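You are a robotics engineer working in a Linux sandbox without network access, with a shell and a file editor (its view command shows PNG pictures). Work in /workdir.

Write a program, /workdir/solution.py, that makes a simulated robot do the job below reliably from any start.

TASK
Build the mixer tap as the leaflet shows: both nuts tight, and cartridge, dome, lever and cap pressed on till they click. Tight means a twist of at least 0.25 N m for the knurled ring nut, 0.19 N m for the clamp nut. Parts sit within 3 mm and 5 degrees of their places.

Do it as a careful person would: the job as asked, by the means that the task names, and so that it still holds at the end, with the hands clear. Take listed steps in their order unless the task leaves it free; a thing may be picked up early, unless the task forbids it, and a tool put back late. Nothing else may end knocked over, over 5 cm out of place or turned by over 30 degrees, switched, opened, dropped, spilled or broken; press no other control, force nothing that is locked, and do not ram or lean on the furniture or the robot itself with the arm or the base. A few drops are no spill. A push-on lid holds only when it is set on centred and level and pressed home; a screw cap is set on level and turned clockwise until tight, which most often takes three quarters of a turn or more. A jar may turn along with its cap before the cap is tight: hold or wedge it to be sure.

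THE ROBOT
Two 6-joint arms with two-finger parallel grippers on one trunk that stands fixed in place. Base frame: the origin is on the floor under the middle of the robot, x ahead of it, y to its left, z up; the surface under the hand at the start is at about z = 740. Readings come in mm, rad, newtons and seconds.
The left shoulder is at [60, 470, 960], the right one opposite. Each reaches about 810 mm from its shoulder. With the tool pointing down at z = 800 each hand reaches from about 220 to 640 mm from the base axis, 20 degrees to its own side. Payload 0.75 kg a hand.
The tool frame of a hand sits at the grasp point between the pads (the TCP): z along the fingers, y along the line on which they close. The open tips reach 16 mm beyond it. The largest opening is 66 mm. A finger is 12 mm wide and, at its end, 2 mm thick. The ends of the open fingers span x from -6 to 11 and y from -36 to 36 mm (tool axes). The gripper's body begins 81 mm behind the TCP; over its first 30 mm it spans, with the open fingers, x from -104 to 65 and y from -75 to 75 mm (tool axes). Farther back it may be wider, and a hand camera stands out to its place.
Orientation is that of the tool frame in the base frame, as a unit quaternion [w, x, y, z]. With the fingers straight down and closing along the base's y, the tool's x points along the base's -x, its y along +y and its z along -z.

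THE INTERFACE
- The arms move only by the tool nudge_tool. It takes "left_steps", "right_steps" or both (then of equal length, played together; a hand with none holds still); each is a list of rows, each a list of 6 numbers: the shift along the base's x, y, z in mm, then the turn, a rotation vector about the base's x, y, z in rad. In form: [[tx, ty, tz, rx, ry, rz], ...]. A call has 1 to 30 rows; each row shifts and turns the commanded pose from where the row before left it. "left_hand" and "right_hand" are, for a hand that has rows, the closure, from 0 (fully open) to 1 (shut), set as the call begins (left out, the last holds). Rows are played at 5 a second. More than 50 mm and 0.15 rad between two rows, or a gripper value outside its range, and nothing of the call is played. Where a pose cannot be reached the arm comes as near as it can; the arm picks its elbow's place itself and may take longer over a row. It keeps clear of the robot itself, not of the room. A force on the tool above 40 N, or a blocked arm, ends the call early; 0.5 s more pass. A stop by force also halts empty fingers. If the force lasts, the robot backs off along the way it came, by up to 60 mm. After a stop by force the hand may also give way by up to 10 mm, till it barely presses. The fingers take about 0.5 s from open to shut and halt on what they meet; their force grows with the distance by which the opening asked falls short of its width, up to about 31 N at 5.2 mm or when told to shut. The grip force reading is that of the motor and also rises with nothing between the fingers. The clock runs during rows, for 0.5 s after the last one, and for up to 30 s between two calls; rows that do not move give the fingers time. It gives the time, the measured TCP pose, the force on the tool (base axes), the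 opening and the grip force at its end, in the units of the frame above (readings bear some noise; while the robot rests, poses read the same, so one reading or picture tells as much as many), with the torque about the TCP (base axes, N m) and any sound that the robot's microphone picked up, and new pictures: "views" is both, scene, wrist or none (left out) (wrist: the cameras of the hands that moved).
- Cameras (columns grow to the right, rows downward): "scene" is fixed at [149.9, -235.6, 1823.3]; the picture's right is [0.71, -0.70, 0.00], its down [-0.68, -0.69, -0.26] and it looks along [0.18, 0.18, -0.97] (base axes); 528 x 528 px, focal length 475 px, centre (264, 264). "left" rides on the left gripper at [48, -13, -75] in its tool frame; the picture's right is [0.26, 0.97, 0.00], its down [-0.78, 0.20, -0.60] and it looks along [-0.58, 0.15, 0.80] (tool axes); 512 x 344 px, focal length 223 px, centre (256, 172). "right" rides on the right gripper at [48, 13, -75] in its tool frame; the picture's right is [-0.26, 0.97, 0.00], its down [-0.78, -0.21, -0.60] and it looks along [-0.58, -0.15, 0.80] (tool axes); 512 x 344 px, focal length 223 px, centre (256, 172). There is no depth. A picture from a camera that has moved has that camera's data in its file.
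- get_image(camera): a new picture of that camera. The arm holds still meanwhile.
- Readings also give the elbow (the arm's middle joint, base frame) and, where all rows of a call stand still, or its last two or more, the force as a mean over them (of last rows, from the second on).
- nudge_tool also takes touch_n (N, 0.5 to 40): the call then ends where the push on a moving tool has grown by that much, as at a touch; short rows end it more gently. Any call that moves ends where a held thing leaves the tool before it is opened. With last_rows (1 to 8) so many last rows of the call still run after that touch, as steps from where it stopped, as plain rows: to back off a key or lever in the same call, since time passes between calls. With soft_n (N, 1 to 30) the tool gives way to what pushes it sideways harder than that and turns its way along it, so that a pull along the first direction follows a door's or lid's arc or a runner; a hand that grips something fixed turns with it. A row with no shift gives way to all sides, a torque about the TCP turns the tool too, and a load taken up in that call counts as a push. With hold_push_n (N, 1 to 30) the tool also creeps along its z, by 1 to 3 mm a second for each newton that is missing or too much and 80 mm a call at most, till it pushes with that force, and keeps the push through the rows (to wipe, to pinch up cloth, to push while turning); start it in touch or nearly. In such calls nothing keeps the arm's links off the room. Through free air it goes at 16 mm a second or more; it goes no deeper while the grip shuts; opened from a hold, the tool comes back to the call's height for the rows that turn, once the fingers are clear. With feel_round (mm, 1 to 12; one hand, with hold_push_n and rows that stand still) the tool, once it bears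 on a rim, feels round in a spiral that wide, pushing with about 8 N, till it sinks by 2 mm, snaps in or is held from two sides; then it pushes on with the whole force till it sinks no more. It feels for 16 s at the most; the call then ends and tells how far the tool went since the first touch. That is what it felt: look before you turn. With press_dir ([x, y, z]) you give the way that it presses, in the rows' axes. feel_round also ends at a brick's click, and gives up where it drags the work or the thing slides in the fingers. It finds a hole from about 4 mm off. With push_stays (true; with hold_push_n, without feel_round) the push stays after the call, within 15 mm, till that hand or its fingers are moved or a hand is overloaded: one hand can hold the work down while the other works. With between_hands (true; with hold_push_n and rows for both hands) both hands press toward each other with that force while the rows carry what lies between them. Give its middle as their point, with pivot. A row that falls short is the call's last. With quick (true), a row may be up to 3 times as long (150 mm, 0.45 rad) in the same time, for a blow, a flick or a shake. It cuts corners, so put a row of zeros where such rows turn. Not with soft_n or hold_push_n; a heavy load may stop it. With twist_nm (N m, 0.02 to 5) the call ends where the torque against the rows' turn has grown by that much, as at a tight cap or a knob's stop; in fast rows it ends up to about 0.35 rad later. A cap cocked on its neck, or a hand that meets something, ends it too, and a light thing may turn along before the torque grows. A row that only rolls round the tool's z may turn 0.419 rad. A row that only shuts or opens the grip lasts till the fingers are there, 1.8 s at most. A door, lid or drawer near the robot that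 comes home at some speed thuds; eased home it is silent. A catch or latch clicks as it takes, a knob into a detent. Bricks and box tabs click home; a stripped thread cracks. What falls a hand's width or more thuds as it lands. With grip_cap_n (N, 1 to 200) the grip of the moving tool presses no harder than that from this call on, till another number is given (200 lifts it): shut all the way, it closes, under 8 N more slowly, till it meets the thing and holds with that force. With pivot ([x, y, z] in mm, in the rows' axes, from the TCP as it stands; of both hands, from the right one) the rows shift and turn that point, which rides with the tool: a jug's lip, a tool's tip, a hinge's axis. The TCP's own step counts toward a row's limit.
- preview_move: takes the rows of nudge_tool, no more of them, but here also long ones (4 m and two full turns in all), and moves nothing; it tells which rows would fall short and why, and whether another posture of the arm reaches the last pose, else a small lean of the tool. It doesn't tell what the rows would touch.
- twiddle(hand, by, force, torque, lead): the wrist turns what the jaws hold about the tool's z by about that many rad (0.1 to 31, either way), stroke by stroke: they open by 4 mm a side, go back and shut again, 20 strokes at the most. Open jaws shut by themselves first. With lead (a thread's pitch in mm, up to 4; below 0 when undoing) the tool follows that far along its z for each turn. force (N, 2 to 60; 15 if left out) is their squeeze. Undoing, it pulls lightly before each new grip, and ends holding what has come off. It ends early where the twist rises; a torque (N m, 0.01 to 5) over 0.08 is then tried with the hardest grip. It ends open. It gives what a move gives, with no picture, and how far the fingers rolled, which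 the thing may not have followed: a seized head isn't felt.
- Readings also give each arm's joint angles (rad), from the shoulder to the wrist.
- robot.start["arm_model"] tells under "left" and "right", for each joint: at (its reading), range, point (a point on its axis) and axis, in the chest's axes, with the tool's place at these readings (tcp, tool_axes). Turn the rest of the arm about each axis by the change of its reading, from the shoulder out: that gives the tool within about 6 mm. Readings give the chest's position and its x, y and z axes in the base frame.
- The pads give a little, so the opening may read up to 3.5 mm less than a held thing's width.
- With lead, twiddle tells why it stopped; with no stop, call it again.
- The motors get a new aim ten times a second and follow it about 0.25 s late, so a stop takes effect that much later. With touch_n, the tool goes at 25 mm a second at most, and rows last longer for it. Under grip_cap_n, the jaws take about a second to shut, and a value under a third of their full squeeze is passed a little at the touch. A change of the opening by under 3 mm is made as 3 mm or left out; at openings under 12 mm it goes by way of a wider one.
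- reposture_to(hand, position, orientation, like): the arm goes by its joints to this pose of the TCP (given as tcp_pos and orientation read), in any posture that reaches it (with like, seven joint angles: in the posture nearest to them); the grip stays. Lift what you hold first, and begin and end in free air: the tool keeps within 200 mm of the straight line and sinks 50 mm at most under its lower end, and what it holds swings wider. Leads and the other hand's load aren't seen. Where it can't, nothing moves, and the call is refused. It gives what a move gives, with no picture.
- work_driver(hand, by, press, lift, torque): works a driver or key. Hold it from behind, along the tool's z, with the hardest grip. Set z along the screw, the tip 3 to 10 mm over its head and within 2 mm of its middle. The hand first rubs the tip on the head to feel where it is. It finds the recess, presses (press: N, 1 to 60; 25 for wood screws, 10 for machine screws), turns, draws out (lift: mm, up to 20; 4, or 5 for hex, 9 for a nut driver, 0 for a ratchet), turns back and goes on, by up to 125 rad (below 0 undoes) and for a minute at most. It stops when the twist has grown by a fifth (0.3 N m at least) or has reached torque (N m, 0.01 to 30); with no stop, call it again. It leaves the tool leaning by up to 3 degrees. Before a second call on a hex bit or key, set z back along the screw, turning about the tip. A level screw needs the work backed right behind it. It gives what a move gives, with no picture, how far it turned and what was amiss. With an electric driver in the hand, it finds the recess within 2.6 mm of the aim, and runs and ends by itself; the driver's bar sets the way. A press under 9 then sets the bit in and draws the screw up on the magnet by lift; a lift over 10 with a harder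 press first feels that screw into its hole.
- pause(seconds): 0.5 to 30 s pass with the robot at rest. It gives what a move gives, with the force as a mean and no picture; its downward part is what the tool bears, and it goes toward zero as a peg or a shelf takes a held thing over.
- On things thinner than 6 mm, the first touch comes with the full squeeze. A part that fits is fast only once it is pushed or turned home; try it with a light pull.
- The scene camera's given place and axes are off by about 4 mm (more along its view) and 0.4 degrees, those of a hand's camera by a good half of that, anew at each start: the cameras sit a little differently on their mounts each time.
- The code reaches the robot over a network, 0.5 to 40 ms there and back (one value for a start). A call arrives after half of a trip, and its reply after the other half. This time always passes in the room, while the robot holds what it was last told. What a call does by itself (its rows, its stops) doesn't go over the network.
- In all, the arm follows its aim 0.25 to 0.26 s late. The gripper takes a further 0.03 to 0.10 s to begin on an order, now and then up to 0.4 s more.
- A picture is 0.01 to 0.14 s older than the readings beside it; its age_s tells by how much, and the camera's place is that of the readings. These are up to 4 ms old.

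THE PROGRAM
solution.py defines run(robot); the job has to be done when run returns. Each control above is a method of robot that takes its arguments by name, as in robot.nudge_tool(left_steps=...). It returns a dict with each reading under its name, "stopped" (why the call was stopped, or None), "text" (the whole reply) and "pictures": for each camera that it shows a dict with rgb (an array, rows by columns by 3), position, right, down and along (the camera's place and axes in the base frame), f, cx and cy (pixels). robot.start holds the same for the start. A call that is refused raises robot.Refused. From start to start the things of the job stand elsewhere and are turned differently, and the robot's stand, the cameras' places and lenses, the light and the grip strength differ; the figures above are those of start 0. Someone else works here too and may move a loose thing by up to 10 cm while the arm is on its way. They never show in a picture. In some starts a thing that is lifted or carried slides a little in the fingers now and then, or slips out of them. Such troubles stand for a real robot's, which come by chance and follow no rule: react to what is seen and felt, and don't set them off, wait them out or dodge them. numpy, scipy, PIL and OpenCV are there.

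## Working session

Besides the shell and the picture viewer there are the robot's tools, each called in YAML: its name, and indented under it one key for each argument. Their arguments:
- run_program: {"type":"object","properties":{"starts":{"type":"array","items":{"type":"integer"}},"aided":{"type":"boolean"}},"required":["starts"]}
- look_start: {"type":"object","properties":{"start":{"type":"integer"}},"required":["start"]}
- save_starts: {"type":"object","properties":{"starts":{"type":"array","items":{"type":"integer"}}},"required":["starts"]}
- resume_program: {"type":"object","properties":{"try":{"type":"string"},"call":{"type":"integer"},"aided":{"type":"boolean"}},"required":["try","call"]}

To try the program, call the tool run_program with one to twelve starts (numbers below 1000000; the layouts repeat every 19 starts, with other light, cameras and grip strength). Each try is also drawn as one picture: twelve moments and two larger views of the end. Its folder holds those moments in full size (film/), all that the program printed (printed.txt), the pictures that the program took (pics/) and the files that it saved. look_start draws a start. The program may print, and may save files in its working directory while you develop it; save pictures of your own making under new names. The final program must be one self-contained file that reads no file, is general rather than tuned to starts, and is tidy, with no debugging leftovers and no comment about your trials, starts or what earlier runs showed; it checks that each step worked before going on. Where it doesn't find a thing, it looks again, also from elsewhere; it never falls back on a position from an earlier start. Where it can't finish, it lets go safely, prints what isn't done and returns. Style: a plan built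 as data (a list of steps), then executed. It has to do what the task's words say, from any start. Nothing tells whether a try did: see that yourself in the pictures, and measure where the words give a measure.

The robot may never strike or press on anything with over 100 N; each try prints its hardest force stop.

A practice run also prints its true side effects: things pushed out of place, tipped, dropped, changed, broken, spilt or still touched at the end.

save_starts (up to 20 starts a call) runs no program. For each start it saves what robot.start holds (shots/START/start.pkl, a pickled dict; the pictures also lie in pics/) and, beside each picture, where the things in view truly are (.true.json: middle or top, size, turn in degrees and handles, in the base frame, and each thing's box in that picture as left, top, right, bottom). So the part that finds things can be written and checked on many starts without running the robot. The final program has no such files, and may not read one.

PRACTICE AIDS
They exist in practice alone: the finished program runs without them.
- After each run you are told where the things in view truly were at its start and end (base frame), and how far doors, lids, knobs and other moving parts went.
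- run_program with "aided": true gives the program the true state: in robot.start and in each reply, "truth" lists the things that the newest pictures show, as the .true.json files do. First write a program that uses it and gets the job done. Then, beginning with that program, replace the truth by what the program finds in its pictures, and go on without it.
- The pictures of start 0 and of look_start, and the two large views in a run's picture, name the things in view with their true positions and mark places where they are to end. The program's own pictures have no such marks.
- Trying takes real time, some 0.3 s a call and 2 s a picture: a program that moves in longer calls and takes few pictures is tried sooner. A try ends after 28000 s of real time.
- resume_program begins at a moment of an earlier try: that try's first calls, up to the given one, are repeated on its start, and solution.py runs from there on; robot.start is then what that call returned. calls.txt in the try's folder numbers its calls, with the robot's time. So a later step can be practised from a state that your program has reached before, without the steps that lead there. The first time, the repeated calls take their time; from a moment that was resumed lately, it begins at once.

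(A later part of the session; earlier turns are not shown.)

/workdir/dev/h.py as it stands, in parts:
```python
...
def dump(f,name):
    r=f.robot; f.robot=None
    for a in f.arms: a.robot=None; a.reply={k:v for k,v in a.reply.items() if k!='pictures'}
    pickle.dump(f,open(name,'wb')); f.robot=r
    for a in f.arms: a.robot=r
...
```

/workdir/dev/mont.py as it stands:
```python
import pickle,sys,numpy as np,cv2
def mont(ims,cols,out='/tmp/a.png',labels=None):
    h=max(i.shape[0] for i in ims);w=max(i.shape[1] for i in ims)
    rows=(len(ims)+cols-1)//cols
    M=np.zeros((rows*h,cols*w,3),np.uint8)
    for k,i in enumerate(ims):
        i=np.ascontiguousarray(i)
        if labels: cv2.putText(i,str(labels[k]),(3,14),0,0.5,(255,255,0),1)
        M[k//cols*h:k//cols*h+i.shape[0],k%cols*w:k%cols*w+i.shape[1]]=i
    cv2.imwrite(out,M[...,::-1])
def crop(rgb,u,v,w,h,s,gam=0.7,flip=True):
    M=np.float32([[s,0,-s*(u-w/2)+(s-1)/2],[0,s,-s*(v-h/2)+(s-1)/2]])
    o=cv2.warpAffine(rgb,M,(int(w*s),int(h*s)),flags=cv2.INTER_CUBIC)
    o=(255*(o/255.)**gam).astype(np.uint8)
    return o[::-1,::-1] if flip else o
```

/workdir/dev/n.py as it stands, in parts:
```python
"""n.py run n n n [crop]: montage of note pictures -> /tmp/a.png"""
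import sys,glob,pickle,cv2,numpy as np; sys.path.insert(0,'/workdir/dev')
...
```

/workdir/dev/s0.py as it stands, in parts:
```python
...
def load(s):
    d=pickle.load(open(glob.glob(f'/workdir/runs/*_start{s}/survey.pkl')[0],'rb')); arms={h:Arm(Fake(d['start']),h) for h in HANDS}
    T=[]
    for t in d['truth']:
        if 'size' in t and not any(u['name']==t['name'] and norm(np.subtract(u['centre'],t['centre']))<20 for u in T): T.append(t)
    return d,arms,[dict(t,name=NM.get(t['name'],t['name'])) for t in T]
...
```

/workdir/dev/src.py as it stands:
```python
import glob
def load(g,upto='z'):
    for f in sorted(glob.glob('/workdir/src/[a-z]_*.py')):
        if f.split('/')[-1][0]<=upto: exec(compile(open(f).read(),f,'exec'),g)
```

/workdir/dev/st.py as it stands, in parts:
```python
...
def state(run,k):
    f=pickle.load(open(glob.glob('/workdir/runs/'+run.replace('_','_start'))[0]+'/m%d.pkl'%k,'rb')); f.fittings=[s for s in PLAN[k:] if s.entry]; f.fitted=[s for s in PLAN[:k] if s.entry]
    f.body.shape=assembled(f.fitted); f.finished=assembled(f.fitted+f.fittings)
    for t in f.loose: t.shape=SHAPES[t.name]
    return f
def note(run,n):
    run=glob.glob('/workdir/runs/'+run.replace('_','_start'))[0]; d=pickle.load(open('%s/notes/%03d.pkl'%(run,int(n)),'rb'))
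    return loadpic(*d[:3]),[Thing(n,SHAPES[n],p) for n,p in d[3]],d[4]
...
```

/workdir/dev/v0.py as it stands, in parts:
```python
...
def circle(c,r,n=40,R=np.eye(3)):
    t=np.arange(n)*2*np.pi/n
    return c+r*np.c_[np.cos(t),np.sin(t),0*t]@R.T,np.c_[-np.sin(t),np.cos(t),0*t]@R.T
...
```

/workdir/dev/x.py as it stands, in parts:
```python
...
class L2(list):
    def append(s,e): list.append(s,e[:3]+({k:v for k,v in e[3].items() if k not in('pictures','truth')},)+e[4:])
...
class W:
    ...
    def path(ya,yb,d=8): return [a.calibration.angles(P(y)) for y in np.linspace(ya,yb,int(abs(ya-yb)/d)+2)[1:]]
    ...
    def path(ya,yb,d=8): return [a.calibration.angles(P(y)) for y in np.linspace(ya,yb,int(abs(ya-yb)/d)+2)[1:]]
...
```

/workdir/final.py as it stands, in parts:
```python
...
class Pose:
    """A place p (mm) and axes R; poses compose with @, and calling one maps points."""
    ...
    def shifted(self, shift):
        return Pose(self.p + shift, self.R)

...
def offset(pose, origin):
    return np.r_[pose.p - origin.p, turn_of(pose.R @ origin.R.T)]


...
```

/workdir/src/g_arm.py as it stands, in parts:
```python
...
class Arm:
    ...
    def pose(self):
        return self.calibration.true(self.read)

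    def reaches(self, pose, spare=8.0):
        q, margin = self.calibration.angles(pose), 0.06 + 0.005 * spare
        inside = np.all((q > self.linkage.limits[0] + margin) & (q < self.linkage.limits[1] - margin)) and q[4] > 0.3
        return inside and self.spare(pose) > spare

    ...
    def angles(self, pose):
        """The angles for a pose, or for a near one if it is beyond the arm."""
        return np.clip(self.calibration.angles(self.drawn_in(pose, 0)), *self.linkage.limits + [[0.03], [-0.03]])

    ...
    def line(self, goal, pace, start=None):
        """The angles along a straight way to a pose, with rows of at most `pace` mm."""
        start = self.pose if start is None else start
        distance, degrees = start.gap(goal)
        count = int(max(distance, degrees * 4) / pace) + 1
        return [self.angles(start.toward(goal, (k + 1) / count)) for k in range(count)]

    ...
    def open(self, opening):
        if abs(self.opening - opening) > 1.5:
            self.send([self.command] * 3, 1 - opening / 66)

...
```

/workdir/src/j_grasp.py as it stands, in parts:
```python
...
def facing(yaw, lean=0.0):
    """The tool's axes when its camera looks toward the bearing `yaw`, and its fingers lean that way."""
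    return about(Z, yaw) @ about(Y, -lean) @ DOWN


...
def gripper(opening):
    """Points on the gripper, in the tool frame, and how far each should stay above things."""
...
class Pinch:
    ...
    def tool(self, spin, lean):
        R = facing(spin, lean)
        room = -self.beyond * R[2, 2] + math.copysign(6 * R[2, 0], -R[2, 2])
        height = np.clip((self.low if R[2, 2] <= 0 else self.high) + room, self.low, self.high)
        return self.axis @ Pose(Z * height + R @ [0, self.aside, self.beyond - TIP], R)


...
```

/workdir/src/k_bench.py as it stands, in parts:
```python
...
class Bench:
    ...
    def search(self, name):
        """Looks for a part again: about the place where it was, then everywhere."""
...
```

```bash
cd /workdir; cat src/e_kin.py; cat dev/callno.py dev/st.py dev/lg.py
```

```text
# ---------------------------------------------------------------- kinematics

class Linkage:
    """An arm as its motors see it. Angles: azimuth, upper arm from upright, elbow, forearm roll, wrist pitch, roll."""

    REAL = [0, 1, 3, 4, 5, 6]

    def __init__(self, model, chest):
        points, axes = np.array(model["point"]), np.array(model["axis"])
        self.shoulder = points[1] + chest
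        self.upper, self.fore, self.hand = (norm(b - a) for a, b in
                                            ((points[1], points[3]), (points[3], points[5]), (points[5], model["tcp"])))
        mirror = np.sign(axes[0, 2])
        self.signs = np.array([mirror, 1, 1, mirror, 1, mirror])
        crank = math.radians(angle(Z, points[3] - points[1])) - model["at"][1]
        self.zeros = np.array([0, crank, -crank, 0, 0, 0])
        self.limits = np.sort([self.angles(side) for side in np.array(model["range"]).T], axis=0)

    def angles(self, readings):
        return np.array(readings)[self.REAL] * self.signs + self.zeros

    def chain(self, q):
        """Each joint's axis and a point on it, and the tool's pose."""
        R, p, axes, points = np.eye(3), self.shoulder, [], []
        for axis, value, length in zip((Z, Y, Y, Z, Y, Z), q, (0, self.upper, self.fore, 0, self.hand, 0)):
            axes.append(R @ axis)
            points.append(p)
            R = R @ turn(axis * value)
            p = p + R[:, 2] * length
        return np.array(axes), np.array(points), Pose(p, R)

    def stretch(self, pose):
        """How far the wrist is from the shoulder, short of the arm's full length (mm, below 0 out of reach)."""
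        return self.upper + self.fore - norm(pose.p - self.hand * pose.z - self.shoulder)

    def solve(self, pose):
        """The angles for a pose, with the elbow up and the wrist not flipped."""
        x, y, z = pose.p - self.hand * pose.z - self.shoulder
        d = min(math.hypot(x, y, z), self.upper + self.fore - 1e-3)
        azimuth, lean = math.atan2(y, x), math.atan2(math.hypot(x, y), z)
        at_shoulder, at_wrist = (math.acos(np.clip((a * a + d * d - b * b) / (2 * a * d), -1, 1))
                                 for a, b in ((self.upper, self.fore), (self.fore, self.upper)))
        M = (turn(Z * azimuth) @ turn(Y * (lean + at_wrist))).T @ pose.R
        return np.array([azimuth, lean - at_shoulder, at_shoulder + at_wrist, math.atan2(M[1, 2], M[0, 2]),
                         math.acos(np.clip(M[2, 2], -1, 1)), math.atan2(M[2, 1], -M[2, 0])])

    def jacobian(self, q):
        axes, points, tool = self.chain(q)
        return np.c_[np.cross(axes, tool.p - points), axes].T


class Calibration:
    """How the true arm differs from its readings: joint zeros, the seat of its base, the seat of its camera."""

    SPREAD = np.r_[np.radians([0.8, 0.6, 0.7, 2.5, 2, 2.8]), 12, 12, 3, np.radians([0.5] * 2), 2.5, 2.5, 4, np.radians([0.2] * 3)]

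    def __init__(self, linkage):
        self.linkage = linkage
        self.values = np.zeros(len(self.SPREAD))

    def correction(self, q):
        """Takes what is read at the angles q to where it truly is."""
        axes, points, _ = self.linkage.chain(q)
        fix = Pose()
        for axis, point, zero in zip(axes[::-1], points[::-1], self.values[5::-1]):
            fix = fix.turned(turn(axis * zero), point)
        return fix.turned(turn([*self.values[9:11], 0]), self.linkage.shoulder).shifted(self.values[6:9])

    def true(self, read):
        return self.correction(self.linkage.solve(read)) @ read

    def angles(self, true):
        """The readings at which the tool is truly at this pose."""
        seat = Pose().turned(turn([*self.values[9:11], 0]), self.linkage.shoulder).shifted(self.values[6:9])
        return self.linkage.solve(seat.inv @ true) - self.values[:6]

    def place(self, picture):
        """Puts a hand camera's picture where it was truly taken."""
        fix = self.correction(picture.angles)
        picture.camera = fix @ picture.given @ Pose(self.values[11:14], turn(self.values[14:]))
        picture.tool = fix @ picture.read

    def slopes(self, picture, points, pull):
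        """How the points' pixels follow each value."""
        axes, pivots, _ = self.linkage.chain(picture.angles + self.values[:6])
        camera = picture.camera
        joints = [(pull * np.cross(axis, points - pivot)).sum(1) for axis, pivot in zip(axes, pivots)]
        arm = np.c_[np.transpose(joints), pull, np.cross(points - self.linkage.shoulder, pull)[:, :2]]
        return -np.c_[arm, pull @ camera.R, np.cross(points - camera.p, pull) @ camera.R]
import sys,re
run,k=sys.argv[1:3]
c=[float(l.split()[0]) for l in open(f'/workdir/runs/{run}/log.txt') if re.search(r'(STEP|STOP).*\(%s\)'%k,l)][0]
print([l.strip() for l in open(f'/workdir/runs/{run}/calls.txt') if abs(float(l.split()[1])-c)<.06])
import sys; sys.path.insert(0,'/workdir/dev')
from h import *
def state(run,k):
    f=pickle.load(open(glob.glob('/workdir/runs/'+run.replace('_','_start'))[0]+'/m%d.pkl'%k,'rb')); f.fittings=[s for s in PLAN[k:] if s.entry]; f.fitted=[s for s in PLAN[:k] if s.entry]
    f.body.shape=assembled(f.fitted); f.finished=assembled(f.fitted+f.fittings)
    for t in f.loose: t.shape=SHAPES[t.name]
    return f
def note(run,n):
    run=glob.glob('/workdir/runs/'+run.replace('_','_start'))[0]; d=pickle.load(open('%s/notes/%03d.pkl'%(run,int(n)),'rb'))
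    return loadpic(*d[:3]),[Thing(n,SHAPES[n],p) for n,p in d[3]],d[4]
def part(f,name): return [t for t in f.loose if t.name==name][0]
"""lg.py run [pattern]: short digest of the logs of a run"""
import sys,glob,re
pat=sys.argv[2] if len(sys.argv)>2 else r'TROUBLE|CRASH|Error|searched|sought|!!(?! heard: snap| stopped in row \d+ \(\w+ hand\): the torque)'
for d in sorted(glob.glob('/workdir/runs/%s*'%sys.argv[1].replace('_','_start'))):
    L=open(d+'/log.txt').read().splitlines(); step=''; print('==',d.split('/')[-1],'end',L[-1][:60])
    for l in L:
        if ' STEP ' in l: step=re.search(r'\((\d+)\)',l)[1]
        if re.search(pat,l): print('  (%s)'%step,l[:150])
```

```bash
cd /workdir; cp solution.py dev/stub.py; cat > solution.py <<'E'
import sys; sys.path.insert(0,'/workdir/dev')
from h import *
def run(robot):
    s=robot.start
    def pv(hand,pose):
        w,x,y,z=s[hand+'_orientation']; now=Pose(s[hand+'_tcp_pos'],Rotation.from_quat([x,y,z,w]).as_matrix())
        up=Pose([pose.p[0],pose.p[1],1000],pose.R)
        return robot.preview_move(**{hand+'_steps':[offset(up,now).tolist(),offset(pose,up).tolist()]})
    for p,yaw,lean in (([251,-121,760],0,-15),([251,-121,760],60,0),([251,-121,760],60,15),([200,-50,760],60,0),([150,-50,760],60,0),([300,-50,760],0,20)):
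        r=pv('right',Pose(p,facing(yaw,lean))); print(p,yaw,lean,{k:v for k,v in r.items() if k not in s or k=='text'})
E
python3 - <<'E'
import sys; sys.path.insert(0,'/workdir/dev')
from st import *
f=state('036_66',16); a=f.arms[1]
print(np.degrees(a.play.state[3:6]),a.play.state[:3],np.degrees(a.play.state[6:12])*1000,np.degrees(a.play.state[12:]))
for k in (5,6,7,11,15,18,20):
    a=state('036_66',k).arms[1]; print(k,np.degrees(a.play.state[3:6]),a.play.state[:3],np.degrees(a.play.state[6:12])*1000,np.degrees(a.play.state[12:]))
for k in (5,6,7,11,15,18,20):
    a=state('036_70',k).arms[1]; print(k,np.degrees(a.play.state[3:6]),a.play.state[:3],np.degrees(a.play.state[6:12])*1000,np.degrees(a.play.state[12:]))
E
```

```text
[ 0.2  0.1 -2.2] [ 0.5 -0.4 -0.8] [0.  0.9 1.4 3.1 1.4 0. ] [-0.  -0.4  0.2  0.  -0.3 -0.   0.1  0.8  0.4  0.2  0.3  0.2]
5 [0.4 0.1 0.1] [-0.8 -0.3 -2.2] [0.  3.  1.1 1.5 1.3 0. ] [ 0.1  0.1  0.1  0.  -0.  -0.   0.1  0.8  0.5  0.1  0.2  0.2]
6 [0.3 0.8 0.6] [-6.6 -0.9  8.7] [ 0.   4.7 -1.1  1.3 -0.1  0. ] [ 0.2 -0.1  4.3  1.  -5.4 -1.7  0.1  0.9  0.3  0.2  0.1  0.2]
7 [1.1 2.2 2.1] [-1.2 -6.4 11. ] [ 0.   1.3 -0.1  1.4 -0.8  0. ] [ 1.5 -1.2  2.9  0.2 -3.2  0.3  0.1  0.6  0.3  0.2  0.2  0.2]
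11 [ 0.3  0.3 -2. ] [-1.4 -2.5  2. ] [0.  0.3 1.  3.3 1.3 0. ] [ 0.1  0.4 -0.3  0.4 -0.6 -0.3  0.1  0.8  0.4  0.2  0.3  0.3]
15 [-0.4  0.2 -2.1] [-0.8 -0.8 -4.8] [0.  0.9 1.3 3.1 1.4 0. ] [ 0.  -0.  -0.1 -0.   0.   0.   0.1  0.8  0.4  0.2  0.3  0.2]
18 [-2.1 -3.7 -3.9] [-25.1   1.4  98.1] [0.  1.5 1.5 4.8 0.4 0. ] [-0.2  1.2  5.2 -1.  -7.1 -1.2  0.2  0.8  0.5  0.2  0.3  0.2]
20 [-2.7 -4.  -3. ] [-33.2   0.6 114.8] [0.  1.8 1.8 4.9 0.4 0. ] [-0.5  5.2 -3.1  1.3 -2.  -2.7  0.1  0.8  0.5  0.2  0.2  0.2]
5 [0.2 0.1 0.1] [-0.6 -1.  -1.2] [0.  3.3 1.  1.8 1.3 0. ] [ 0.   0.5 -1.   0.1  0.4 -0.   0.1  0.9  0.5  0.2  0.3  0.1]
6 [0.2 0.1 0.1] [-0.7 -1.  -1.1] [0.  3.2 1.1 1.8 1.3 0. ] [-0.1  0.2 -0.1  0.1  0.1 -0.1  0.1  0.9  0.5  0.2  0.3  0.1]
7 [0.2 0.2 0.1] [-0.3 -1.2 -0.8] [0.  3.4 1.1 1.9 1.5 0. ] [ 0.1 -0.1  0.3  0.1 -0.2 -0.   0.1  1.   0.4  0.1  0.2  0.1]
11 [-0.   0.1 -1.1] [ 0.7  0.7 -0.7] [0.  3.3 1.2 2.1 1.6 0. ] [ 0.  -0.1  0.  -0.1 -0.1 -0.   0.1  0.9  0.4  0.1  0.2  0.1]
15 [-0.1  0.5 -0.4] [-0.5 -0.2 -4.6] [0.  3.1 1.5 2.1 1.5 0. ] [ 0.  -0.2  0.2  0.  -0.1 -0.   0.1  0.9  0.3  0.1  0.2  0.1]
18 [-0.   0.4 -0.5] [ 0.2  0.9 -5.8] [0.  3.1 1.6 2.1 1.5 0. ] [-0.   0.1 -0.1  0.1 -0.  -0.2  0.1  0.9  0.4  0.1  0.2  0.1]
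20 [-0.1  0.4 -0.4] [ 0.4  0.4 -5.6] [0.  3.1 1.6 2.1 1.5 0. ] [-0.  -0.1 -0.5  0.1  0.3 -0.2  0.1  0.9  0.4  0.1  0.2  0.1]
```

run_program:
  starts: [66]

```text
start 66: the program ran to its end; ended at 0 s after 6 calls; force stops 0; side effects: none; picture: runs/037_start66/film.png
truly, at the start (base frame, mm): base seal middle [366.0, 126.0, 765.0], turned -90.0 degrees; base ring middle [479.0, 137.0, 762.0], turned 172.0 degrees; slide ring middle [366.0, 211.0, 766.0], turned -90.0 degrees; swivel spout middle [478.0, -200.0, 787.0], turned 0.0 degrees; slide ring middle [466.0, 211.0, 766.0], turned -90.0 degrees; limiter ring middle [348.0, -114.0, 760.0], turned -90.0 degrees; knurled ring nut middle [410.0, 337.0, 762.0], turned 41.0 degrees; tap cartridge middle [411.0, -114.0, 790.0], turned -90.0 degrees; clamp nut middle [515.0, 347.0, 760.0], turned 75.0 degrees; dome cover middle [297.0, -43.0, 767.0], turned -118.0 degrees; mixer lever middle [348.0, -233.0, 769.0], turned 0.0 degrees; lever cap middle [377.0, -336.0, 761.0], turned 123.0 degrees; tap body middle [441.0, 1.0, 820.0], turned -90.0 degrees; tap parts board middle [416.0, 1.0, 760.0], turned -90.0 degrees; leaflet middle [726.0, -19.0, 873.0], turned -103.0 degrees; fudge box middle [446.0, -412.0, 749.0], turned -3.0 degrees
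truly, at the end (base frame, mm): base seal middle [366.0, 126.0, 765.0], turned -90.0 degrees; base ring middle [479.0, 137.0, 762.0], turned 172.0 degrees; slide ring middle [366.0, 211.0, 766.0], turned -90.0 degrees; swivel spout middle [478.0, -200.0, 787.0], turned 0.0 degrees; slide ring middle [466.0, 211.0, 766.0], turned -90.0 degrees; limiter ring middle [348.0, -114.0, 760.0], turned -90.0 degrees; knurled ring nut middle [410.0, 337.0, 762.0], turned 41.0 degrees; tap cartridge middle [411.0, -114.0, 790.0], turned -90.0 degrees; clamp nut middle [515.0, 347.0, 760.0], turned 75.0 degrees; dome cover middle [297.0, -43.0, 767.0], turned -118.0 degrees; mixer lever middle [348.0, -233.0, 769.0], turned 0.0 degrees; lever cap middle [377.0, -336.0, 761.0], turned 123.0 degrees; tap body middle [441.0, 1.0, 820.0], turned -90.0 degrees; tap parts board middle [416.0, 1.0, 760.0], turned -90.0 degrees; leaflet middle [726.0, -19.0, 873.0], turned -103.0 degrees; fudge box middle [446.0, -412.0, 749.0], turned -3.0 degrees
[251, -121, 760] 0 -15 {'text': 'every row is in reach', 'every row is in reach': ''}
[251, -121, 760] 60 0 {'text': 'every row is in reach', 'every row is in reach': ''}
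[251, -121, 760] 60 15 {'text': 'every row is in reach', 'every row is in reach': ''}
[200, -50, 760] 60 0 {'text': "right hand would fall short: row 2 (row 2: the arm would meet the robot's body; short by 84.0 mm and 0.0 rad; no clear posture reaches the last pose from here)", 'right hand would fall short': "row 2 (row 2: the arm would meet the robot's body; short by 84.0 mm and 0.0 rad; no clear posture reaches the last pose from here)"}
[150, -50, 760] 60 0 {'text': "right hand would fall short: row 2 (row 2: the arm would meet the robot's body; short by 86.0 mm and 0.0 rad; no clear posture reaches the last pose from here)", 'right hand would fall short': "row 2 (row 2: the arm would meet the robot's body; short by 86.0 mm and 0.0 rad; no clear posture reaches the last pose from here)"}
[300, -50, 760] 0 20 {'text': 'every row is in reach', 'every row is in reach': ''}
```

```bash
cd /workdir; python3 - <<'E'
import sys; sys.path.insert(0,'/workdir/dev')
from st import *
for n in (13,14,15,70,72,74):
    p,th,_=note('036_66',n); print(n,p.tool.p,'z',p.tool.z*100,'x',p.tool.R[:,0]*100,np.degrees(p.angles))
E
python3 -c "
from PIL import Image
im=Image.open('/workdir/runs/036_start66/film.png'); print(im.size)"; ls runs/036_start66/film
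```

```text
13 [288.9 -47.4 816.8] z [   3.     0.8 -100. ] x [-100.   -1.   -3.] [60.7 46.1 74.5  2.2 57.5 60.9]
14 [ 258.7 -132.2  793.2] z [ 25.  -43.4 -86.6] x [ 42.4 -75.5  50.1] [ 69.3  47.5  83.6 -20.3  70.1 -37.7]
15 [ 253.9 -109.8  857. ] z [ 26.9 -43.4 -86. ] x [ 38.6 -76.9  50.9] [ 71.1  43.3  76.7 -19.6  80.8 -38.2]
70 [ 236.9 -118.2  807.1] z [ 18.3 -17.4 -96.7] x [ 71.6 -65.   25.3] [ 68.6  37.8  93.5 -12.7  54.7 -59. ]
72 [ 229.  -122.6  820.1] z [ 16.9 -19.4 -96.6] x [ 74.6 -61.6  25.5] [ 69.2  36.   93.6 -11.6  57.8 -62. ]
74 [ 220.8 -124.3  823.6] z [ 14.6 -22.  -96.4] x [ 74.7 -61.5  25.4] [ 69.8  35.9  93.  -10.3  60.3 -62.3]
(1280, 1000)
00_0s.png
01_48s.png
02_103s.png
03_171s.png
04_277s.png
05_445s.png
06_612s.png
07_805s.png
08_995s.png
09_1228s.png
10_1522s.png
11_1795s.png
```

```bash
cd /workdir; cat > solution.py <<'E'
import sys; sys.path.insert(0,'/workdir/dev')
from h import *
import re
def run(robot):
    s=robot.start; out=[]
    def pv(hand,pose):
        w,x,y,z=s[hand+'_orientation']; now=Pose(s[hand+'_tcp_pos'],Rotation.from_quat([x,y,z,w]).as_matrix())
        up=Pose([pose.p[0],pose.p[1],960],pose.R)
        return robot.preview_move(**{hand+'_steps':[offset(up,now).tolist(),offset(pose,up).tolist()]})['text']
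    rng=np.random.default_rng(0); arm=Arm(robot,'right')
    while len(out)<700:
        p=np.r_[rng.uniform(150,360),rng.uniform(-330,150),750]; R=facing(rng.uniform(-180,180),rng.choice([0,0,10,-10,20,-20,30,-30,45,-45]))
        pose=Pose(p,R)
        if not(arm.reaches(pose) and arm.reaches(pose.shifted(Z*210))): continue
        if abs(arm.angles(pose)[5])>2.2: continue
        out.append((p,R,pv('right',pose)))
    pickle.dump(out,open('pv.pkl','wb'))
E
```

```text
(no output)
```

run_program:
  starts: [66]

```text
start 66: the program ran to its end; ended at 29 s after 700 calls; force stops 0; side effects: none; picture: runs/038_start66/film.png
truly, at the start (base frame, mm): base seal middle [366.0, 126.0, 765.0], turned -90.0 degrees; base ring middle [479.0, 137.0, 762.0], turned 172.0 degrees; slide ring middle [366.0, 211.0, 766.0], turned -90.0 degrees; swivel spout middle [478.0, -200.0, 787.0], turned 0.0 degrees; slide ring middle [466.0, 211.0, 766.0], turned -90.0 degrees; limiter ring middle [348.0, -114.0, 760.0], turned -90.0 degrees; knurled ring nut middle [410.0, 337.0, 762.0], turned 41.0 degrees; tap cartridge middle [411.0, -114.0, 790.0], turned -90.0 degrees; clamp nut middle [515.0, 347.0, 760.0], turned 75.0 degrees; dome cover middle [297.0, -43.0, 767.0], turned -118.0 degrees; mixer lever middle [348.0, -233.0, 769.0], turned 0.0 degrees; lever cap middle [377.0, -336.0, 761.0], turned 123.0 degrees; tap body middle [441.0, 1.0, 820.0], turned -90.0 degrees; tap parts board middle [416.0, 1.0, 760.0], turned -90.0 degrees; leaflet middle [726.0, -19.0, 873.0], turned -103.0 degrees; fudge box middle [446.0, -412.0, 749.0], turned -3.0 degrees
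truly, at the end (base frame, mm): base seal middle [366.0, 126.0, 765.0], turned -90.0 degrees; base ring middle [479.0, 137.0, 762.0], turned 172.0 degrees; slide ring middle [366.0, 211.0, 766.0], turned -90.0 degrees; swivel spout middle [478.0, -200.0, 787.0], turned 0.0 degrees; slide ring middle [466.0, 211.0, 766.0], turned -90.0 degrees; limiter ring middle [348.0, -114.0, 760.0], turned -90.0 degrees; knurled ring nut middle [410.0, 337.0, 762.0], turned 41.0 degrees; tap cartridge middle [411.0, -114.0, 790.0], turned -90.0 degrees; clamp nut middle [515.0, 347.0, 760.0], turned 75.0 degrees; dome cover middle [297.0, -43.0, 767.0], turned -118.0 degrees; mixer lever middle [348.0, -233.0, 769.0], turned 0.0 degrees; lever cap middle [377.0, -336.0, 761.0], turned 123.0 degrees; tap body middle [441.0, 1.0, 820.0], turned -90.0 degrees; tap parts board middle [416.0, 1.0, 760.0], turned -90.0 degrees; leaflet middle [726.0, -19.0, 873.0], turned -103.0 degrees; fudge box middle [446.0, -412.0, 749.0], turned -3.0 degrees
```

```bash
cd /workdir; cp dev/stub.py solution.py; cat > /tmp/pv.py <<'E'
import sys; sys.path.insert(0,'/workdir/dev')
from h import *
import re,collections
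out=pickle.load(open('/workdir/runs/038_start66/pv.pkl','rb'))
print(collections.Counter(re.sub(r'[\d.]+','#',t)[:150] for _,_,t in out).most_common(8))
D=[]
for p,R,t in out:
    m=re.search(r"row 2: the arm would meet the robot's body; short by ([\d.]+) mm",t)
    if m and 'row 1' not in t: D.append((p+Z*float(m[1]),R,1))
    elif 'every' in t: D.append((p,R,0))
pickle.dump(D,open('/tmp/D.pkl','wb'))
import matplotlib; matplotlib.use('Agg'); import matplotlib.pyplot as plt
fig,ax=plt.subplots(2,3,figsize=(15,9))
for k,b in enumerate((0,100,200)):
    W=np.array([p-b*R[:,2] for p,R,_ in D]); c=np.array([d[2] for d in D])
    ax[0,k].scatter(W[:,1],W[:,0],c=c,s=8,cmap='bwr'); ax[1,k].scatter(W[:,0],W[:,2],c=c,s=8,cmap='bwr')
plt.tight_layout(); plt.savefig('/tmp/a.png',dpi=80)
E
python3 /tmp/pv.py
```

```text
[('every row is in reach', 366), ("right hand would fall short: row # (row #: the arm would meet the robot's body; short by # mm and # rad; no clear posture reaches the last pose from h", 278), ('right hand would fall short: row #, # (row #: joint # at its end (# is at the shoulder); short by # mm and # rad; no clear posture reaches the last po', 45), ('right hand would fall short: row #, # (row #: joint # at its end (# is at the shoulder); short by # mm and # rad; another posture of the arm reaches t', 9), ("right hand would fall short: row # (row #: the arm would meet the robot's body; short by # mm and # rad; another posture of the arm reaches the last p", 2)]Traceback (most recent call last):
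  File "/tmp/pv.py", line 12, in <module>
    import matplotlib; matplotlib.use('Agg'); import matplotlib.pyplot as plt
    ^^^^^^^^^^^^^^^^^
ModuleNotFoundError: No module named 'matplotlib'
```

```bash
cd /workdir; cat > /tmp/pv.py <<'E'
import sys; sys.path.insert(0,'/workdir/dev')
from h import *
import re,collections
D=pickle.load(open('/tmp/D.pkl','rb'))
im=np.full((900,1500,3),255,np.uint8)
for k,b in enumerate((0,100,200)):
    for (p,R,c) in D:
        w=p-b*R[:,2]
        cv2.circle(im,(int(k*500+250+(w[1]+80)*.8),int(440-w[0]*.8)),2,(0,0,255) if c else (255,0,0),-1)
        cv2.circle(im,(int(k*500+w[0]),int(890-(w[2]-700))),2,(0,0,255) if c else (255,0,0),-1)
    for x in range(0,500,100):
        cv2.line(im,(k*500,int(440-x*.8)),(k*500+490,int(440-x*.8)),(200,200,200)); cv2.line(im,(k*500+x,450),(k*500+x,890),(200,200,200)); cv2.line(im,(k*500,890-x),(k*500+490,890-x),(200,200,200))
    for y in range(-300,200,100): cv2.line(im,(int(k*500+250+(y+80)*.8),0),(int(k*500+250+(y+80)*.8),440),(200,200,200) if y else (0,0,0))
cv2.imwrite('/tmp/a.png',im)
out=pickle.load(open('/workdir/runs/038_start66/pv.pkl','rb'))
print([ (p.round(),t[:120]) for p,R,t in out if 'at its end' in t][:4])
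E
python3 /tmp/pv.py
```

```text
[(array([ 213., -127.,  750.]), 'right hand would fall short: row 1, 2 (row 1: joint 6 at its end (1 is at the shoulder); short by 53.0 mm and 1.047 rad;'), (array([ 187., -144.,  750.]), 'right hand would fall short: row 1, 2 (row 1: joint 6 at its end (1 is at the shoulder); short by 58.0 mm and 0.908 rad;'), (array([ 177., -295.,  750.]), 'right hand would fall short: row 1, 2 (row 1: joint 6 at its end (1 is at the shoulder); short by 76.0 mm and 0.768 rad;'), (array([ 259., -125.,  750.]), 'right hand would fall short: row 1, 2 (row 1: joint 6 at its end (1 is at the shoulder); short by 33.0 mm and 0.873 rad;')]
```

View /tmp/a.png

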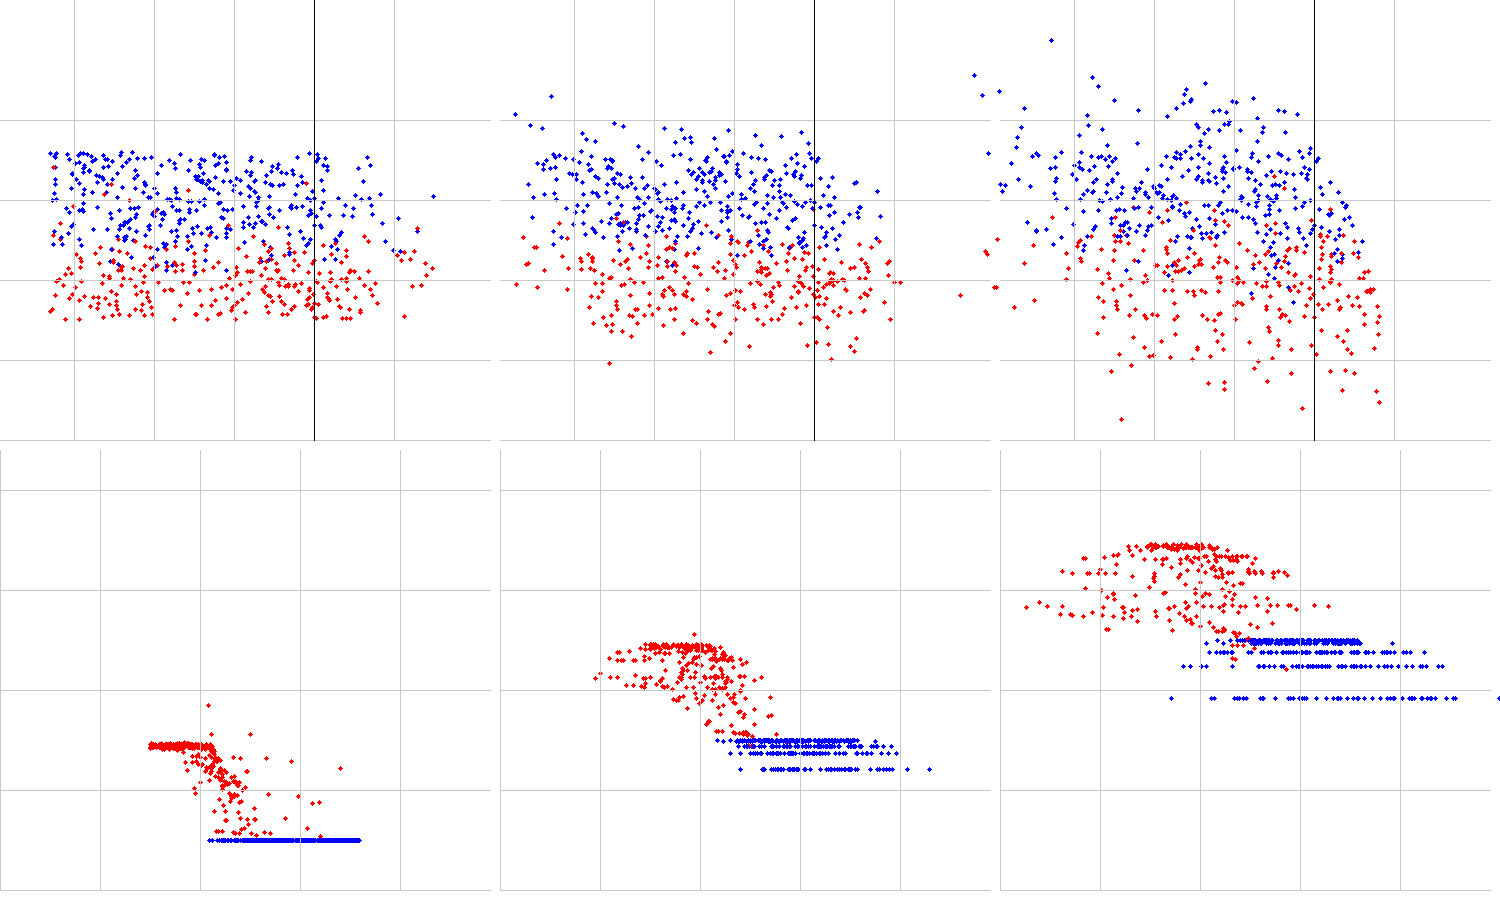

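```bash
cd /workdir; cat > /tmp/pv.py <<'E'
import sys; sys.path.insert(0,'/workdir/dev')
from h import *
D=pickle.load(open('/tmp/D.pkl','rb'))
pts,mg=gripper(66)
P=np.array([Pose(p,R)(pts) for p,R,c in D]); c=np.array([d[2] for d in D])>0
best=[]
for xb in range(170,240,5):
  for zb in range(800,860,5):
    d=np.maximum(P[...,0]-xb,P[...,2]-zb).min(1)
    best.append((np.mean(np.minimum(abs(d[c]),20))+np.mean(np.maximum(-d[~c],0)),xb,zb))
print(sorted(best)[:5])
_,xb,zb=min(best); d=np.maximum(P[...,0]-xb,P[...,2]-zb).min(1)
print(np.percentile(d[c],[0,5,25,50,75,90,95,98,100]),np.percentile(d[~c],[0,1,5,25]))
for k in np.argsort(-d*c)[:22]: print(round(d[k]),D[k][0],D[k][1][:,2]*100,D[k][1][:,0]*100)
E
python3 /tmp/pv.py
```

```text
[(np.float64(2.3140761459906747), 175, 830), (np.float64(2.9484354146997194), 180, 825), (np.float64(2.952771937562232), 170, 830), (np.float64(2.9796134232493223), 180, 830), (np.float64(3.234932351000955), 175, 825)]
[-6.9 -4.  -2.9 -1.   0.2  2.2  3.3  4.4 39.4] [-9.1 -5.2  0.5 21.1]
39 [ 208.7 -302.9  885. ] [ 14.4  69.2 -70.7] [14.4 69.2 70.7]
31 [ 250.4 -316.8  856. ] [ 30.2  39.9 -86.6] [52.3 69.1 50. ]
10 [ 211.6 -240.8  856. ] [ 23.2  66.8 -70.7] [23.2 66.8 70.7]
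5 [ 241.  -266.3  772. ] [ 34.2  -1.8 -94. ] [93.8 -4.9 34.2]
5 [ 285.7 -198.6  772. ] [ 30.8 -14.8 -94. ] [ 84.7 -40.6  34.2]
5 [ 268.1 -107.3  796. ] [ 49.2  -8.7 -86.6] [ 85.3 -15.   50. ]
4 [209.6  -6.4 810. ] [-15.6   7.7 -98.5] [-88.4  43.4  17.4]
4 [ 211.1 -173.1  822. ] [   0.    0. -100.] [-85.8  51.4   0. ]
4 [201.9  57.1 825. ] [   0.    0. -100.] [-95.3  30.3   0. ]
4 [237.3  40.3 795. ] [ 50.   -0.6 -86.6] [86.6 -1.1 50. ]
4 [200.8  21.4 808. ] [   0.    0. -100.] [-98.7 -16.4   0. ]
3 [ 192.6 -241.2  828. ] [   0.    0. -100.] [-99.6   9.1   0. ]
3 [ 217.1 -240.   829. ] [-16.  -30.2 -94. ] [-44.  -83.1  34.2]
3 [196.8   3.8 829. ] [ 17.1  -3.2 -98.5] [-96.8  18.1 -17.4]
3 [ 211.4 -164.   819. ] [ 15.6  -7.6 -98.5] [-88.5  43.2 -17.4]
3 [210.8 -46.  834. ] [-12.8 -11.7 -98.5] [-72.5 -66.6  17.4]
3 [ 219.7 -164.6  791. ] [ 17.1  -3.1 -98.5] [-96.9  17.3 -17.4]
3 [ 211.5 -137.6  833. ] [ 69.5 -13.1 -70.7] [ 69.5 -13.1  70.7]
3 [ 233.3 -233.   833. ] [ 65.4 -26.9 -70.7] [ 65.4 -26.9  70.7]
3 [ 216.4 -183.   829. ] [   0.    0. -100.] [-61.3  79.    0. ]
3 [ 238.7 -185.   778. ] [   0.    0. -100.] [-68.6 -72.7   0. ]
3 [ 340.6 -326.1  822. ] [ 70.2  -8.3 -70.7] [70.2 -8.3 70.7]
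```

```bash
cd /workdir; grep -B2 "left the tool\|slipped" runs/03[1-6]*/log.txt | grep -v "^--" | grep -v "TROUBLE the .* arm was stopped" | cut -c6-150; grep -h "load lever" runs/03[56]*/log.txt | cut -c1-130;  grep -h "load spout" runs/03[56]*/log.txt | cut -c1-130
```

```text
033_start31/log.txt-345.1 lower 84.08 [1.9 1.2 93.9 0.4 -0.7] [-1.7 -1.6 18.1] 
033_start31/log.txt-350.4 wiggle 9 [1.5 0.9 92.2 0.1 0.0] [1.5 1.4 6.4] 
033_start31/log.txt:350.4 TROUBLE the base ring has slipped out of the right hand 
035_start40/log.txt-746.3 see ring nut 0.73 [0.3 -0.2 0.0] [0.0 -0.0 0.0] #48 T[303.0 105.0 746.0] t0 y90
035_start40/log.txt-753.4 at [-0.4 -0.1 0.4] [-1.8 -2.5 2.0] 
035_start40/log.txt:759.3    !! heard: thud stopped in row 7 (right hand): the held thing left the tool; the commanded pose is now the measured o
036_start66/log.txt-429.8 see spout 0.61 [0.2 0.3 0.0] [-0.0 -0.0 -0.2] #22 T[270.0 44.0 762.0] t8 y177
036_start66/log.txt-437.5 at [-0.1 -0.2 0.2] [-5.5 9.9 1.2] 
036_start66/log.txt:441.8    !! stopped in row 6 (left hand): the held thing left the tool; the commanded pose is now the measured one 
036_start67/log.txt-1015.9 see clamp nut 0.52 [1.7 -1.8 -0.0] [0.0 -0.0 0.0] #59 T[317.0 105.0 750.0] t0 y-10
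036_start67/log.txt-1025.2 at [0.5 -0.0 0.3] [-7.0 -16.5 2.7] 
036_start67/log.txt:1031.3    !! stopped in row 4 (right hand): the held thing left the tool; the commanded pose is now the measured one 
036_start69/log.txt-831.8 see clamp nut 0.82 [0.9 -1.0 -0.0] [-0.0 -0.0 -0.0] #47 T[449.0 44.0 766.0] t0 y81
036_start69/log.txt-839.1 at [-0.2 -0.2 -0.5] [-10.3 -13.4 -0.3] 
036_start69/log.txt:843.3    !! stopped in row 6 (right hand): the held thing left the tool; the commanded pose is now the measured one 
1481.2 load lever 42.90 0.60 [0.1 0.2 0.5] [0.2 1.8 1.2] #89 T[449.0 -97.0 952.0] t2 y-91
1150.9 load lever 42.60 0.70 [-1.3 0.0 -0.8] [0.2 -0.1 -0.3] #74 T[446.0 -100.0 953.0] t0 y-89
1215.6 load lever 42.50 0.62 [-0.5 0.1 0.3] [0.2 -0.3 1.2] #65 T[397.0 -48.0 953.0] t0 y-91
1246.9 load lever 42.60 0.57 [-0.6 0.1 -0.5] [-0.0 -0.0 1.0] #68 T[447.0 -98.0 952.0] t1 y-91
1621.7 load lever 42.80 0.41 [-1.2 -0.3 -0.1] [-0.3 1.3 2.5] #81 T[372.0 -16.0 947.0] t2 y-94
1403.4 load lever 42.60 0.58 [-0.1 -0.2 -0.5] [0.0 -0.5 0.3] #76 T[447.0 -98.0 952.0] t0 y-90
1300.6 load lever 43.60 0.49 [1.8 -0.1 1.3] [0.4 1.2 -0.5] #80 T[305.0 -176.0 775.0] t3 y-163
1338.9 load lever 43.20 0.58 [0.6 0.0 0.0] [0.3 0.2 0.2] #83 T[445.0 -49.0 952.0] t0 y-89
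1210.5 load lever 42.60 0.66 [0.2 0.3 -1.3] [0.6 -0.4 1.2] #64 T[398.0 -98.0 953.0] t0 y-91
1553.0 load lever 43.30 0.63 [0.4 -0.1 -0.8] [-0.1 0.3 0.6] #91 T[445.0 -48.0 951.0] t1 y-89
383.8 load spout 21.30 0.67 [5.6 -0.2 0.3] [0.2 6.0 0.4] #20 T[591.0 -238.0 786.0] t90 y-91
418.0 load spout 22.10 0.55 [6.6 0.0 -3.8] [-0.2 -0.8 0.0] #23 T[592.0 -245.0 783.0] t90 y-91
445.8 load spout 22.10 0.47 [0.0 -0.5 -2.0] [-0.1 0.8 0.9] #26 T[591.0 -240.0 780.0] t90 y-93
476.4 load spout 21.30 0.57 [5.0 -0.2 -5.4] [-0.1 1.0 0.8] #29 T[589.0 -239.0 782.0] t89 y-97
501.0 load spout 22.10 0.46 [-1.1 -0.4 -2.6] [0.0 1.0 1.1] #32 T[589.0 -237.0 781.0] t90 y-87
526.8 load spout 22.10 0.44 [-0.2 -0.9 -1.2] [-0.3 0.4 0.8] #35 T[591.0 -238.0 783.0] t90 y-93
556.0 load spout 22.10 0.47 [0.6 -0.3 -1.9] [-0.1 0.7 1.0] #38 T[590.0 -239.0 778.0] t90 y-91
580.3 load spout 22.10 0.45 [1.1 -0.4 -2.6] [-0.2 0.7 0.8] #41 T[590.0 -237.0 781.0] t90 y-95
613.8 load spout 22.10 0.46 [-0.3 -0.3 -2.4] [-0.2 1.0 0.9] #44 T[591.0 -238.0 781.0] t90 y-91
641.2 load spout 22.10 0.53 [-1.6 -0.1 -4.7] [-0.1 -0.7 0.2] #47 T[591.0 -237.0 783.0] t90 y-89
673.2 load spout 22.10 0.47 [0.4 -0.5 -2.9] [-0.1 1.5 1.1] #50 T[591.0 -239.0 781.0] t90 y-92
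700.5 load spout 21.60 0.50 [-1.7 -0.1 -4.1] [0.4 0.4 0.8] #53 T[591.0 -236.0 784.0] t90 y-87
730.4 load spout 22.10 0.50 [-0.2 -0.5 -2.5] [-0.0 1.2 1.0] #56 T[591.0 -239.0 780.0] t90 y-93
762.6 load spout 21.80 0.47 [-0.0 -0.4 -2.7] [-0.1 1.2 1.2] #59 T[591.0 -240.0 782.0] t91 y-83
787.1 load spout 21.60 0.36 [0.1 0.1 1.8] [0.3 -0.4 1.6] #62 T[590.0 -237.0 782.0] t90 y-94
813.9 load spout 21.60 0.57 [-1.7 -0.2 -4.7] [0.1 1.5 1.0] #65 T[590.0 -237.0 784.0] t90 y-89
849.9 load spout 20.70 0.48 [-0.2 -0.2 -2.4] [-0.1 1.2 1.1] #68 T[589.0 -241.0 783.0] t90 y-87
881.0 load spout 22.10 0.44 [1.0 -0.5 -2.2] [-0.1 0.5 0.9] #71 T[589.0 -238.0 780.0] t90 y-94
908.6 load spout 21.60 0.47 [-0.6 -0.4 -2.3] [0.1 1.1 0.9] #74 T[589.0 -236.0 782.0] t90 y-87
939.4 load spout 22.10 0.44 [-0.2 -0.4 -2.4] [-0.0 1.0 0.9] #77 T[589.0 -238.0 780.0] t90 y-92
964.2 load spout 22.10 0.50 [-0.5 -0.1 -3.1] [-0.2 1.4 1.2] #80 T[590.0 -238.0 782.0] t90 y-91
990.2 load spout 21.80 0.51 [-1.2 0.1 -5.6] [0.2 1.7 1.0] #83 T[589.0 -237.0 783.0] t90 y-95
1015.7 load spout 22.10 0.46 [0.3 -0.3 -1.4] [0.0 0.9 1.0] #86 T[590.0 -241.0 781.0] t90 y-97
1043.0 load spout 22.10 0.47 [-0.3 -0.3 -2.4] [-0.0 1.1 1.1] #89 T[591.0 -237.0 780.0] t90 y-89
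1077.4 load spout 22.10 0.48 [-1.3 -0.5 -2.8] [-0.0 1.1 0.9] #92 T[590.0 -238.0 781.0] t89 y-99
1106.1 load spout 22.10 0.48 [-0.9 -0.5 -0.9] [0.2 1.1 1.1] #95 T[592.0 -236.0 786.0] t90 y-88
1131.8 load spout 21.60 0.53 [-1.8 -0.2 -4.8] [0.1 -0.7 0.3] #98 T[589.0 -239.0 782.0] t90 y-96
1157.6 load spout 20.20 0.32 [0.3 -0.1 -1.2] [-0.2 0.9 2.0] #101 T[590.0 -239.0 784.0] t90 y-93
1187.9 load spout 21.30 0.56 [4.4 0.1 -5.1] [-0.1 1.1 0.8] #104 T[589.0 -238.0 782.0] t90 y-87
1214.1 load spout 22.10 0.47 [-0.7 -0.4 -1.6] [0.1 1.2 1.0] #107 T[591.0 -237.0 781.0] t90 y-94
1239.3 load spout 22.10 0.44 [0.6 -0.4 -1.8] [-0.1 0.4 0.8] #110 T[590.0 -238.0 780.0] t90 y-91
1264.3 load spout 22.10 0.45 [0.9 -0.5 -2.1] [-0.1 0.6 0.8] #113 T[590.0 -237.0 781.0] t90 y-90
450.3 load spout 21.10 0.68 [-0.5 -0.1 -3.1] [0.3 -0.2 -0.0] #23 T[314.0 -346.0 784.0] t89 y81
481.9 load spout 21.40 0.56 [0.6 -0.5 -0.5] [0.1 -0.7 -0.6] #26 T[627.0 -365.0 782.0] t90 y-92
540.9 load spout 21.80 0.42 [-1.0 -0.2 2.1] [-0.1 -0.1 0.5] #31 T[626.0 -371.0 779.0] t89 y-98
577.2 load spout 55.00 0.74 [-2.2 -0.6 -0.1] [-0.4 -1.3 1.9] #34 T[321.0 -387.0 781.0] t9 y178
608.1 load spout 55.80 0.55 [-0.2 -0.1 -0.5] [0.8 0.1 1.0] #37 T[404.0 -100.0 928.0] t1 y-90
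446.0 load spout 55.50 0.48 [1.1 -0.3 -1.0] [-0.2 1.3 -0.0] #29 T[405.0 -97.0 929.0] t1 y-91
387.9 load spout 22.00 0.50 [-0.0 -0.0 -2.1] [0.1 3.2 1.0] #20 T[557.0 -326.0 780.0] t90 y71
424.9 load spout 19.50 0.32 [0.7 0.1 0.9] [-0.1 1.3 1.0] #23 T[575.0 -326.0 794.0] t24 y-15
464.7 load spout 55.80 0.38 [0.9 0.1 -0.0] [-0.2 1.4 -0.1] #26 T[356.0 -49.0 929.0] t2 y-90
480.2 load spout 55.70 0.46 [0.7 -0.1 -1.1] [0.0 1.0 0.3] #26 T[404.0 -97.0 935.0] t2 y-91
474.1 load spout 55.70 0.42 [0.9 -0.1 -0.2] [-0.0 1.9 1.2] #29 T[406.0 -97.0 931.0] t1 y-91
385.3 load spout 54.60 0.48 [9.8 0.0 0.5] [-0.0 10.6 -0.0] #18 T[357.0 13.0 933.0] t13 y-92
400.1 load spout 54.60 0.63 [-0.2 0.0 -0.1] [0.1 -0.1 0.1] #20 T[270.0 44.0 801.0] t15 y179
514.7 load spout 55.20 0.38 [0.9 0.0 -0.2] [0.1 0.6 0.4] #25 T[356.0 4.0 932.0] t2 y-91
511.0 load spout 54.70 0.44 [2.4 0.3 -0.3] [-0.4 2.9 -0.5] #30 T[406.0 -95.0 932.0] t6 y-91
421.0 load spout 21.60 0.69 [4.6 -0.2 -2.1] [-0.4 1.6 -0.1] #23 T[629.0 -284.0 788.0] t6 y-166
458.3 load spout 55.00 0.57 [-2.8 -0.1 -0.1] [0.4 -3.7 0.6] #26 T[402.0 -52.0 927.0] t3 y-87
369.4 load spout 55.60 0.39 [0.4 0.3 0.0] [0.0 0.6 0.3] #20 T[357.0 -95.0 933.0] t2 y-91
485.1 load spout 54.80 0.42 [15.5 -0.3 5.0] [-0.4 25.1 -0.3] #26 T[408.0 -48.0 915.0] t22 y-83
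502.4 load spout 54.80 0.75 [-0.6 0.2 -4.4] [0.2 -7.8 -2.4] #28 T[621.0 -160.0 777.0] t21 y-174
568.1 load spout 54.80 0.44 [-10.3 -0.3 -0.4] [0.5 -15.0 -0.1] #32 T[405.0 -43.0 924.0] t17 y-92
578.3 load spout 54.80 0.42 [-2.4 -0.2 1.4] [0.5 -2.2 2.5] #34 T[625.0 -133.0 780.0] t20 y180
644.1 load spout 55.90 0.35 [0.9 0.1 1.0] [0.0 1.8 -0.3] #38 T[403.0 -54.0 930.0] t1 y-89
```

```bash
cd /workdir; cat dev/k9.py; cat dev/ed.py; cat dev/build.py; ls runs | grep -c .; ls -d runs/03[0-6]* | tr '\n' ' '
```

```text
"""offline: mounts and first move for each fitting, from a saved state; set-downs are noisy.  k9.py run k [seed] [last]"""
import sys; sys.path.insert(0,'/workdir/dev')
from h import *
run,k=sys.argv[1:3]; k=int(k); rng=np.random.default_rng(int(sys.argv[3]) if len(sys.argv)>3 else 0); last=int(sys.argv[4]) if len(sys.argv)>4 else 99
from st import state; f=state(run,k)
def pick(arm,thing,grasp): f._p=(arm,thing,grasp); return True
def set_down(arm,tool,rest):
    a,t,g=f._p; print('   shift',t.name,a.hand,g.kind,t.centre,'->',rest.p,'t%d'%angle(rest.z,Z),'slant %d'%slant(tool)); t.pose=rest; t.pose=rest.turned(about(Z,rng.normal()*1),t.centre).shifted(rng.normal(size=3)*[2.5,2.5,0])
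f.pick=pick; f.set_down=set_down
for s in PLAN[k:last]:
    t0=time.time()
    try:
        if s.action in (Fitter.stand_up,Fitter.make_room): s.action(f,s)
        elif s.entry:
            a,t,g=f.prepare(s,f.relief); m=f.mounts(s)[a,g.kind][1]
            print(s.part,a.hand,g.kind,'roll %d'%np.degrees(a.calibration.angles(f.seat(s.entry)@m.tool)[5]),'%.1fs'%(time.time()-t0)); f.attach(s,t)
    except Trouble as e: print('TROUBLE',e)
import glob
def sub(f,a,b,n=1):
    f=glob.glob('/workdir/src/%s_*.py'%f)[0]; s=open(f).read(); assert s.count(a)>=1,(f,a); assert n!=1 or s.count(a)==1,('many',f,a); open(f,'w').write(s.replace(a,b))
def between(f,a,b,new):
    """replaces from the start of a up to (not including) b"""
    f=glob.glob('/workdir/src/%s_*.py'%f)[0]; s=open(f).read(); i=s.index(a); j=s.index(b,i+1) if b else len(s); open(f,'w').write(s[:i]+new+s[j:])
"""concatenates src into a self-contained solution (argv[1], default /workdir/final.py)"""
import glob,re,sys
s=''.join(open(f).read() for f in sorted(glob.glob('/workdir/src/[a-z]_*.py')))
s=''.join(l for l in s.splitlines(True) if not re.match(r'\s*(NOTE\(|OPTIONS\.)',l))
out=sys.argv[1] if len(sys.argv)>1 else '/workdir/final.py'
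open(out,'w').write(s); compile(s,out,'exec'); print(out,len(s.splitlines()),'lines; longest',max(map(len,s.splitlines())))
71
runs/030_start19 runs/030_start20 runs/030_start21 runs/030_start22 runs/030_start23 runs/030_start24 runs/030_start25 runs/030_start26 runs/030_start27 runs/030_start28 runs/031_start29 runs/031_start31 runs/032_start31 runs/033_start31 runs/033_start32 runs/033_start34 runs/034_start39 runs/034_start40 runs/034_start41 runs/035_start38 runs/035_start40 runs/035_start41 runs/035_start44 runs/035_start49 runs/036_start57 runs/036_start58 runs/036_start61 runs/036_start62 runs/036_start63 runs/036_start64 runs/036_start65 runs/036_start66 runs/036_start67 runs/036_start68 runs/036_start69 runs/036_start70 
```

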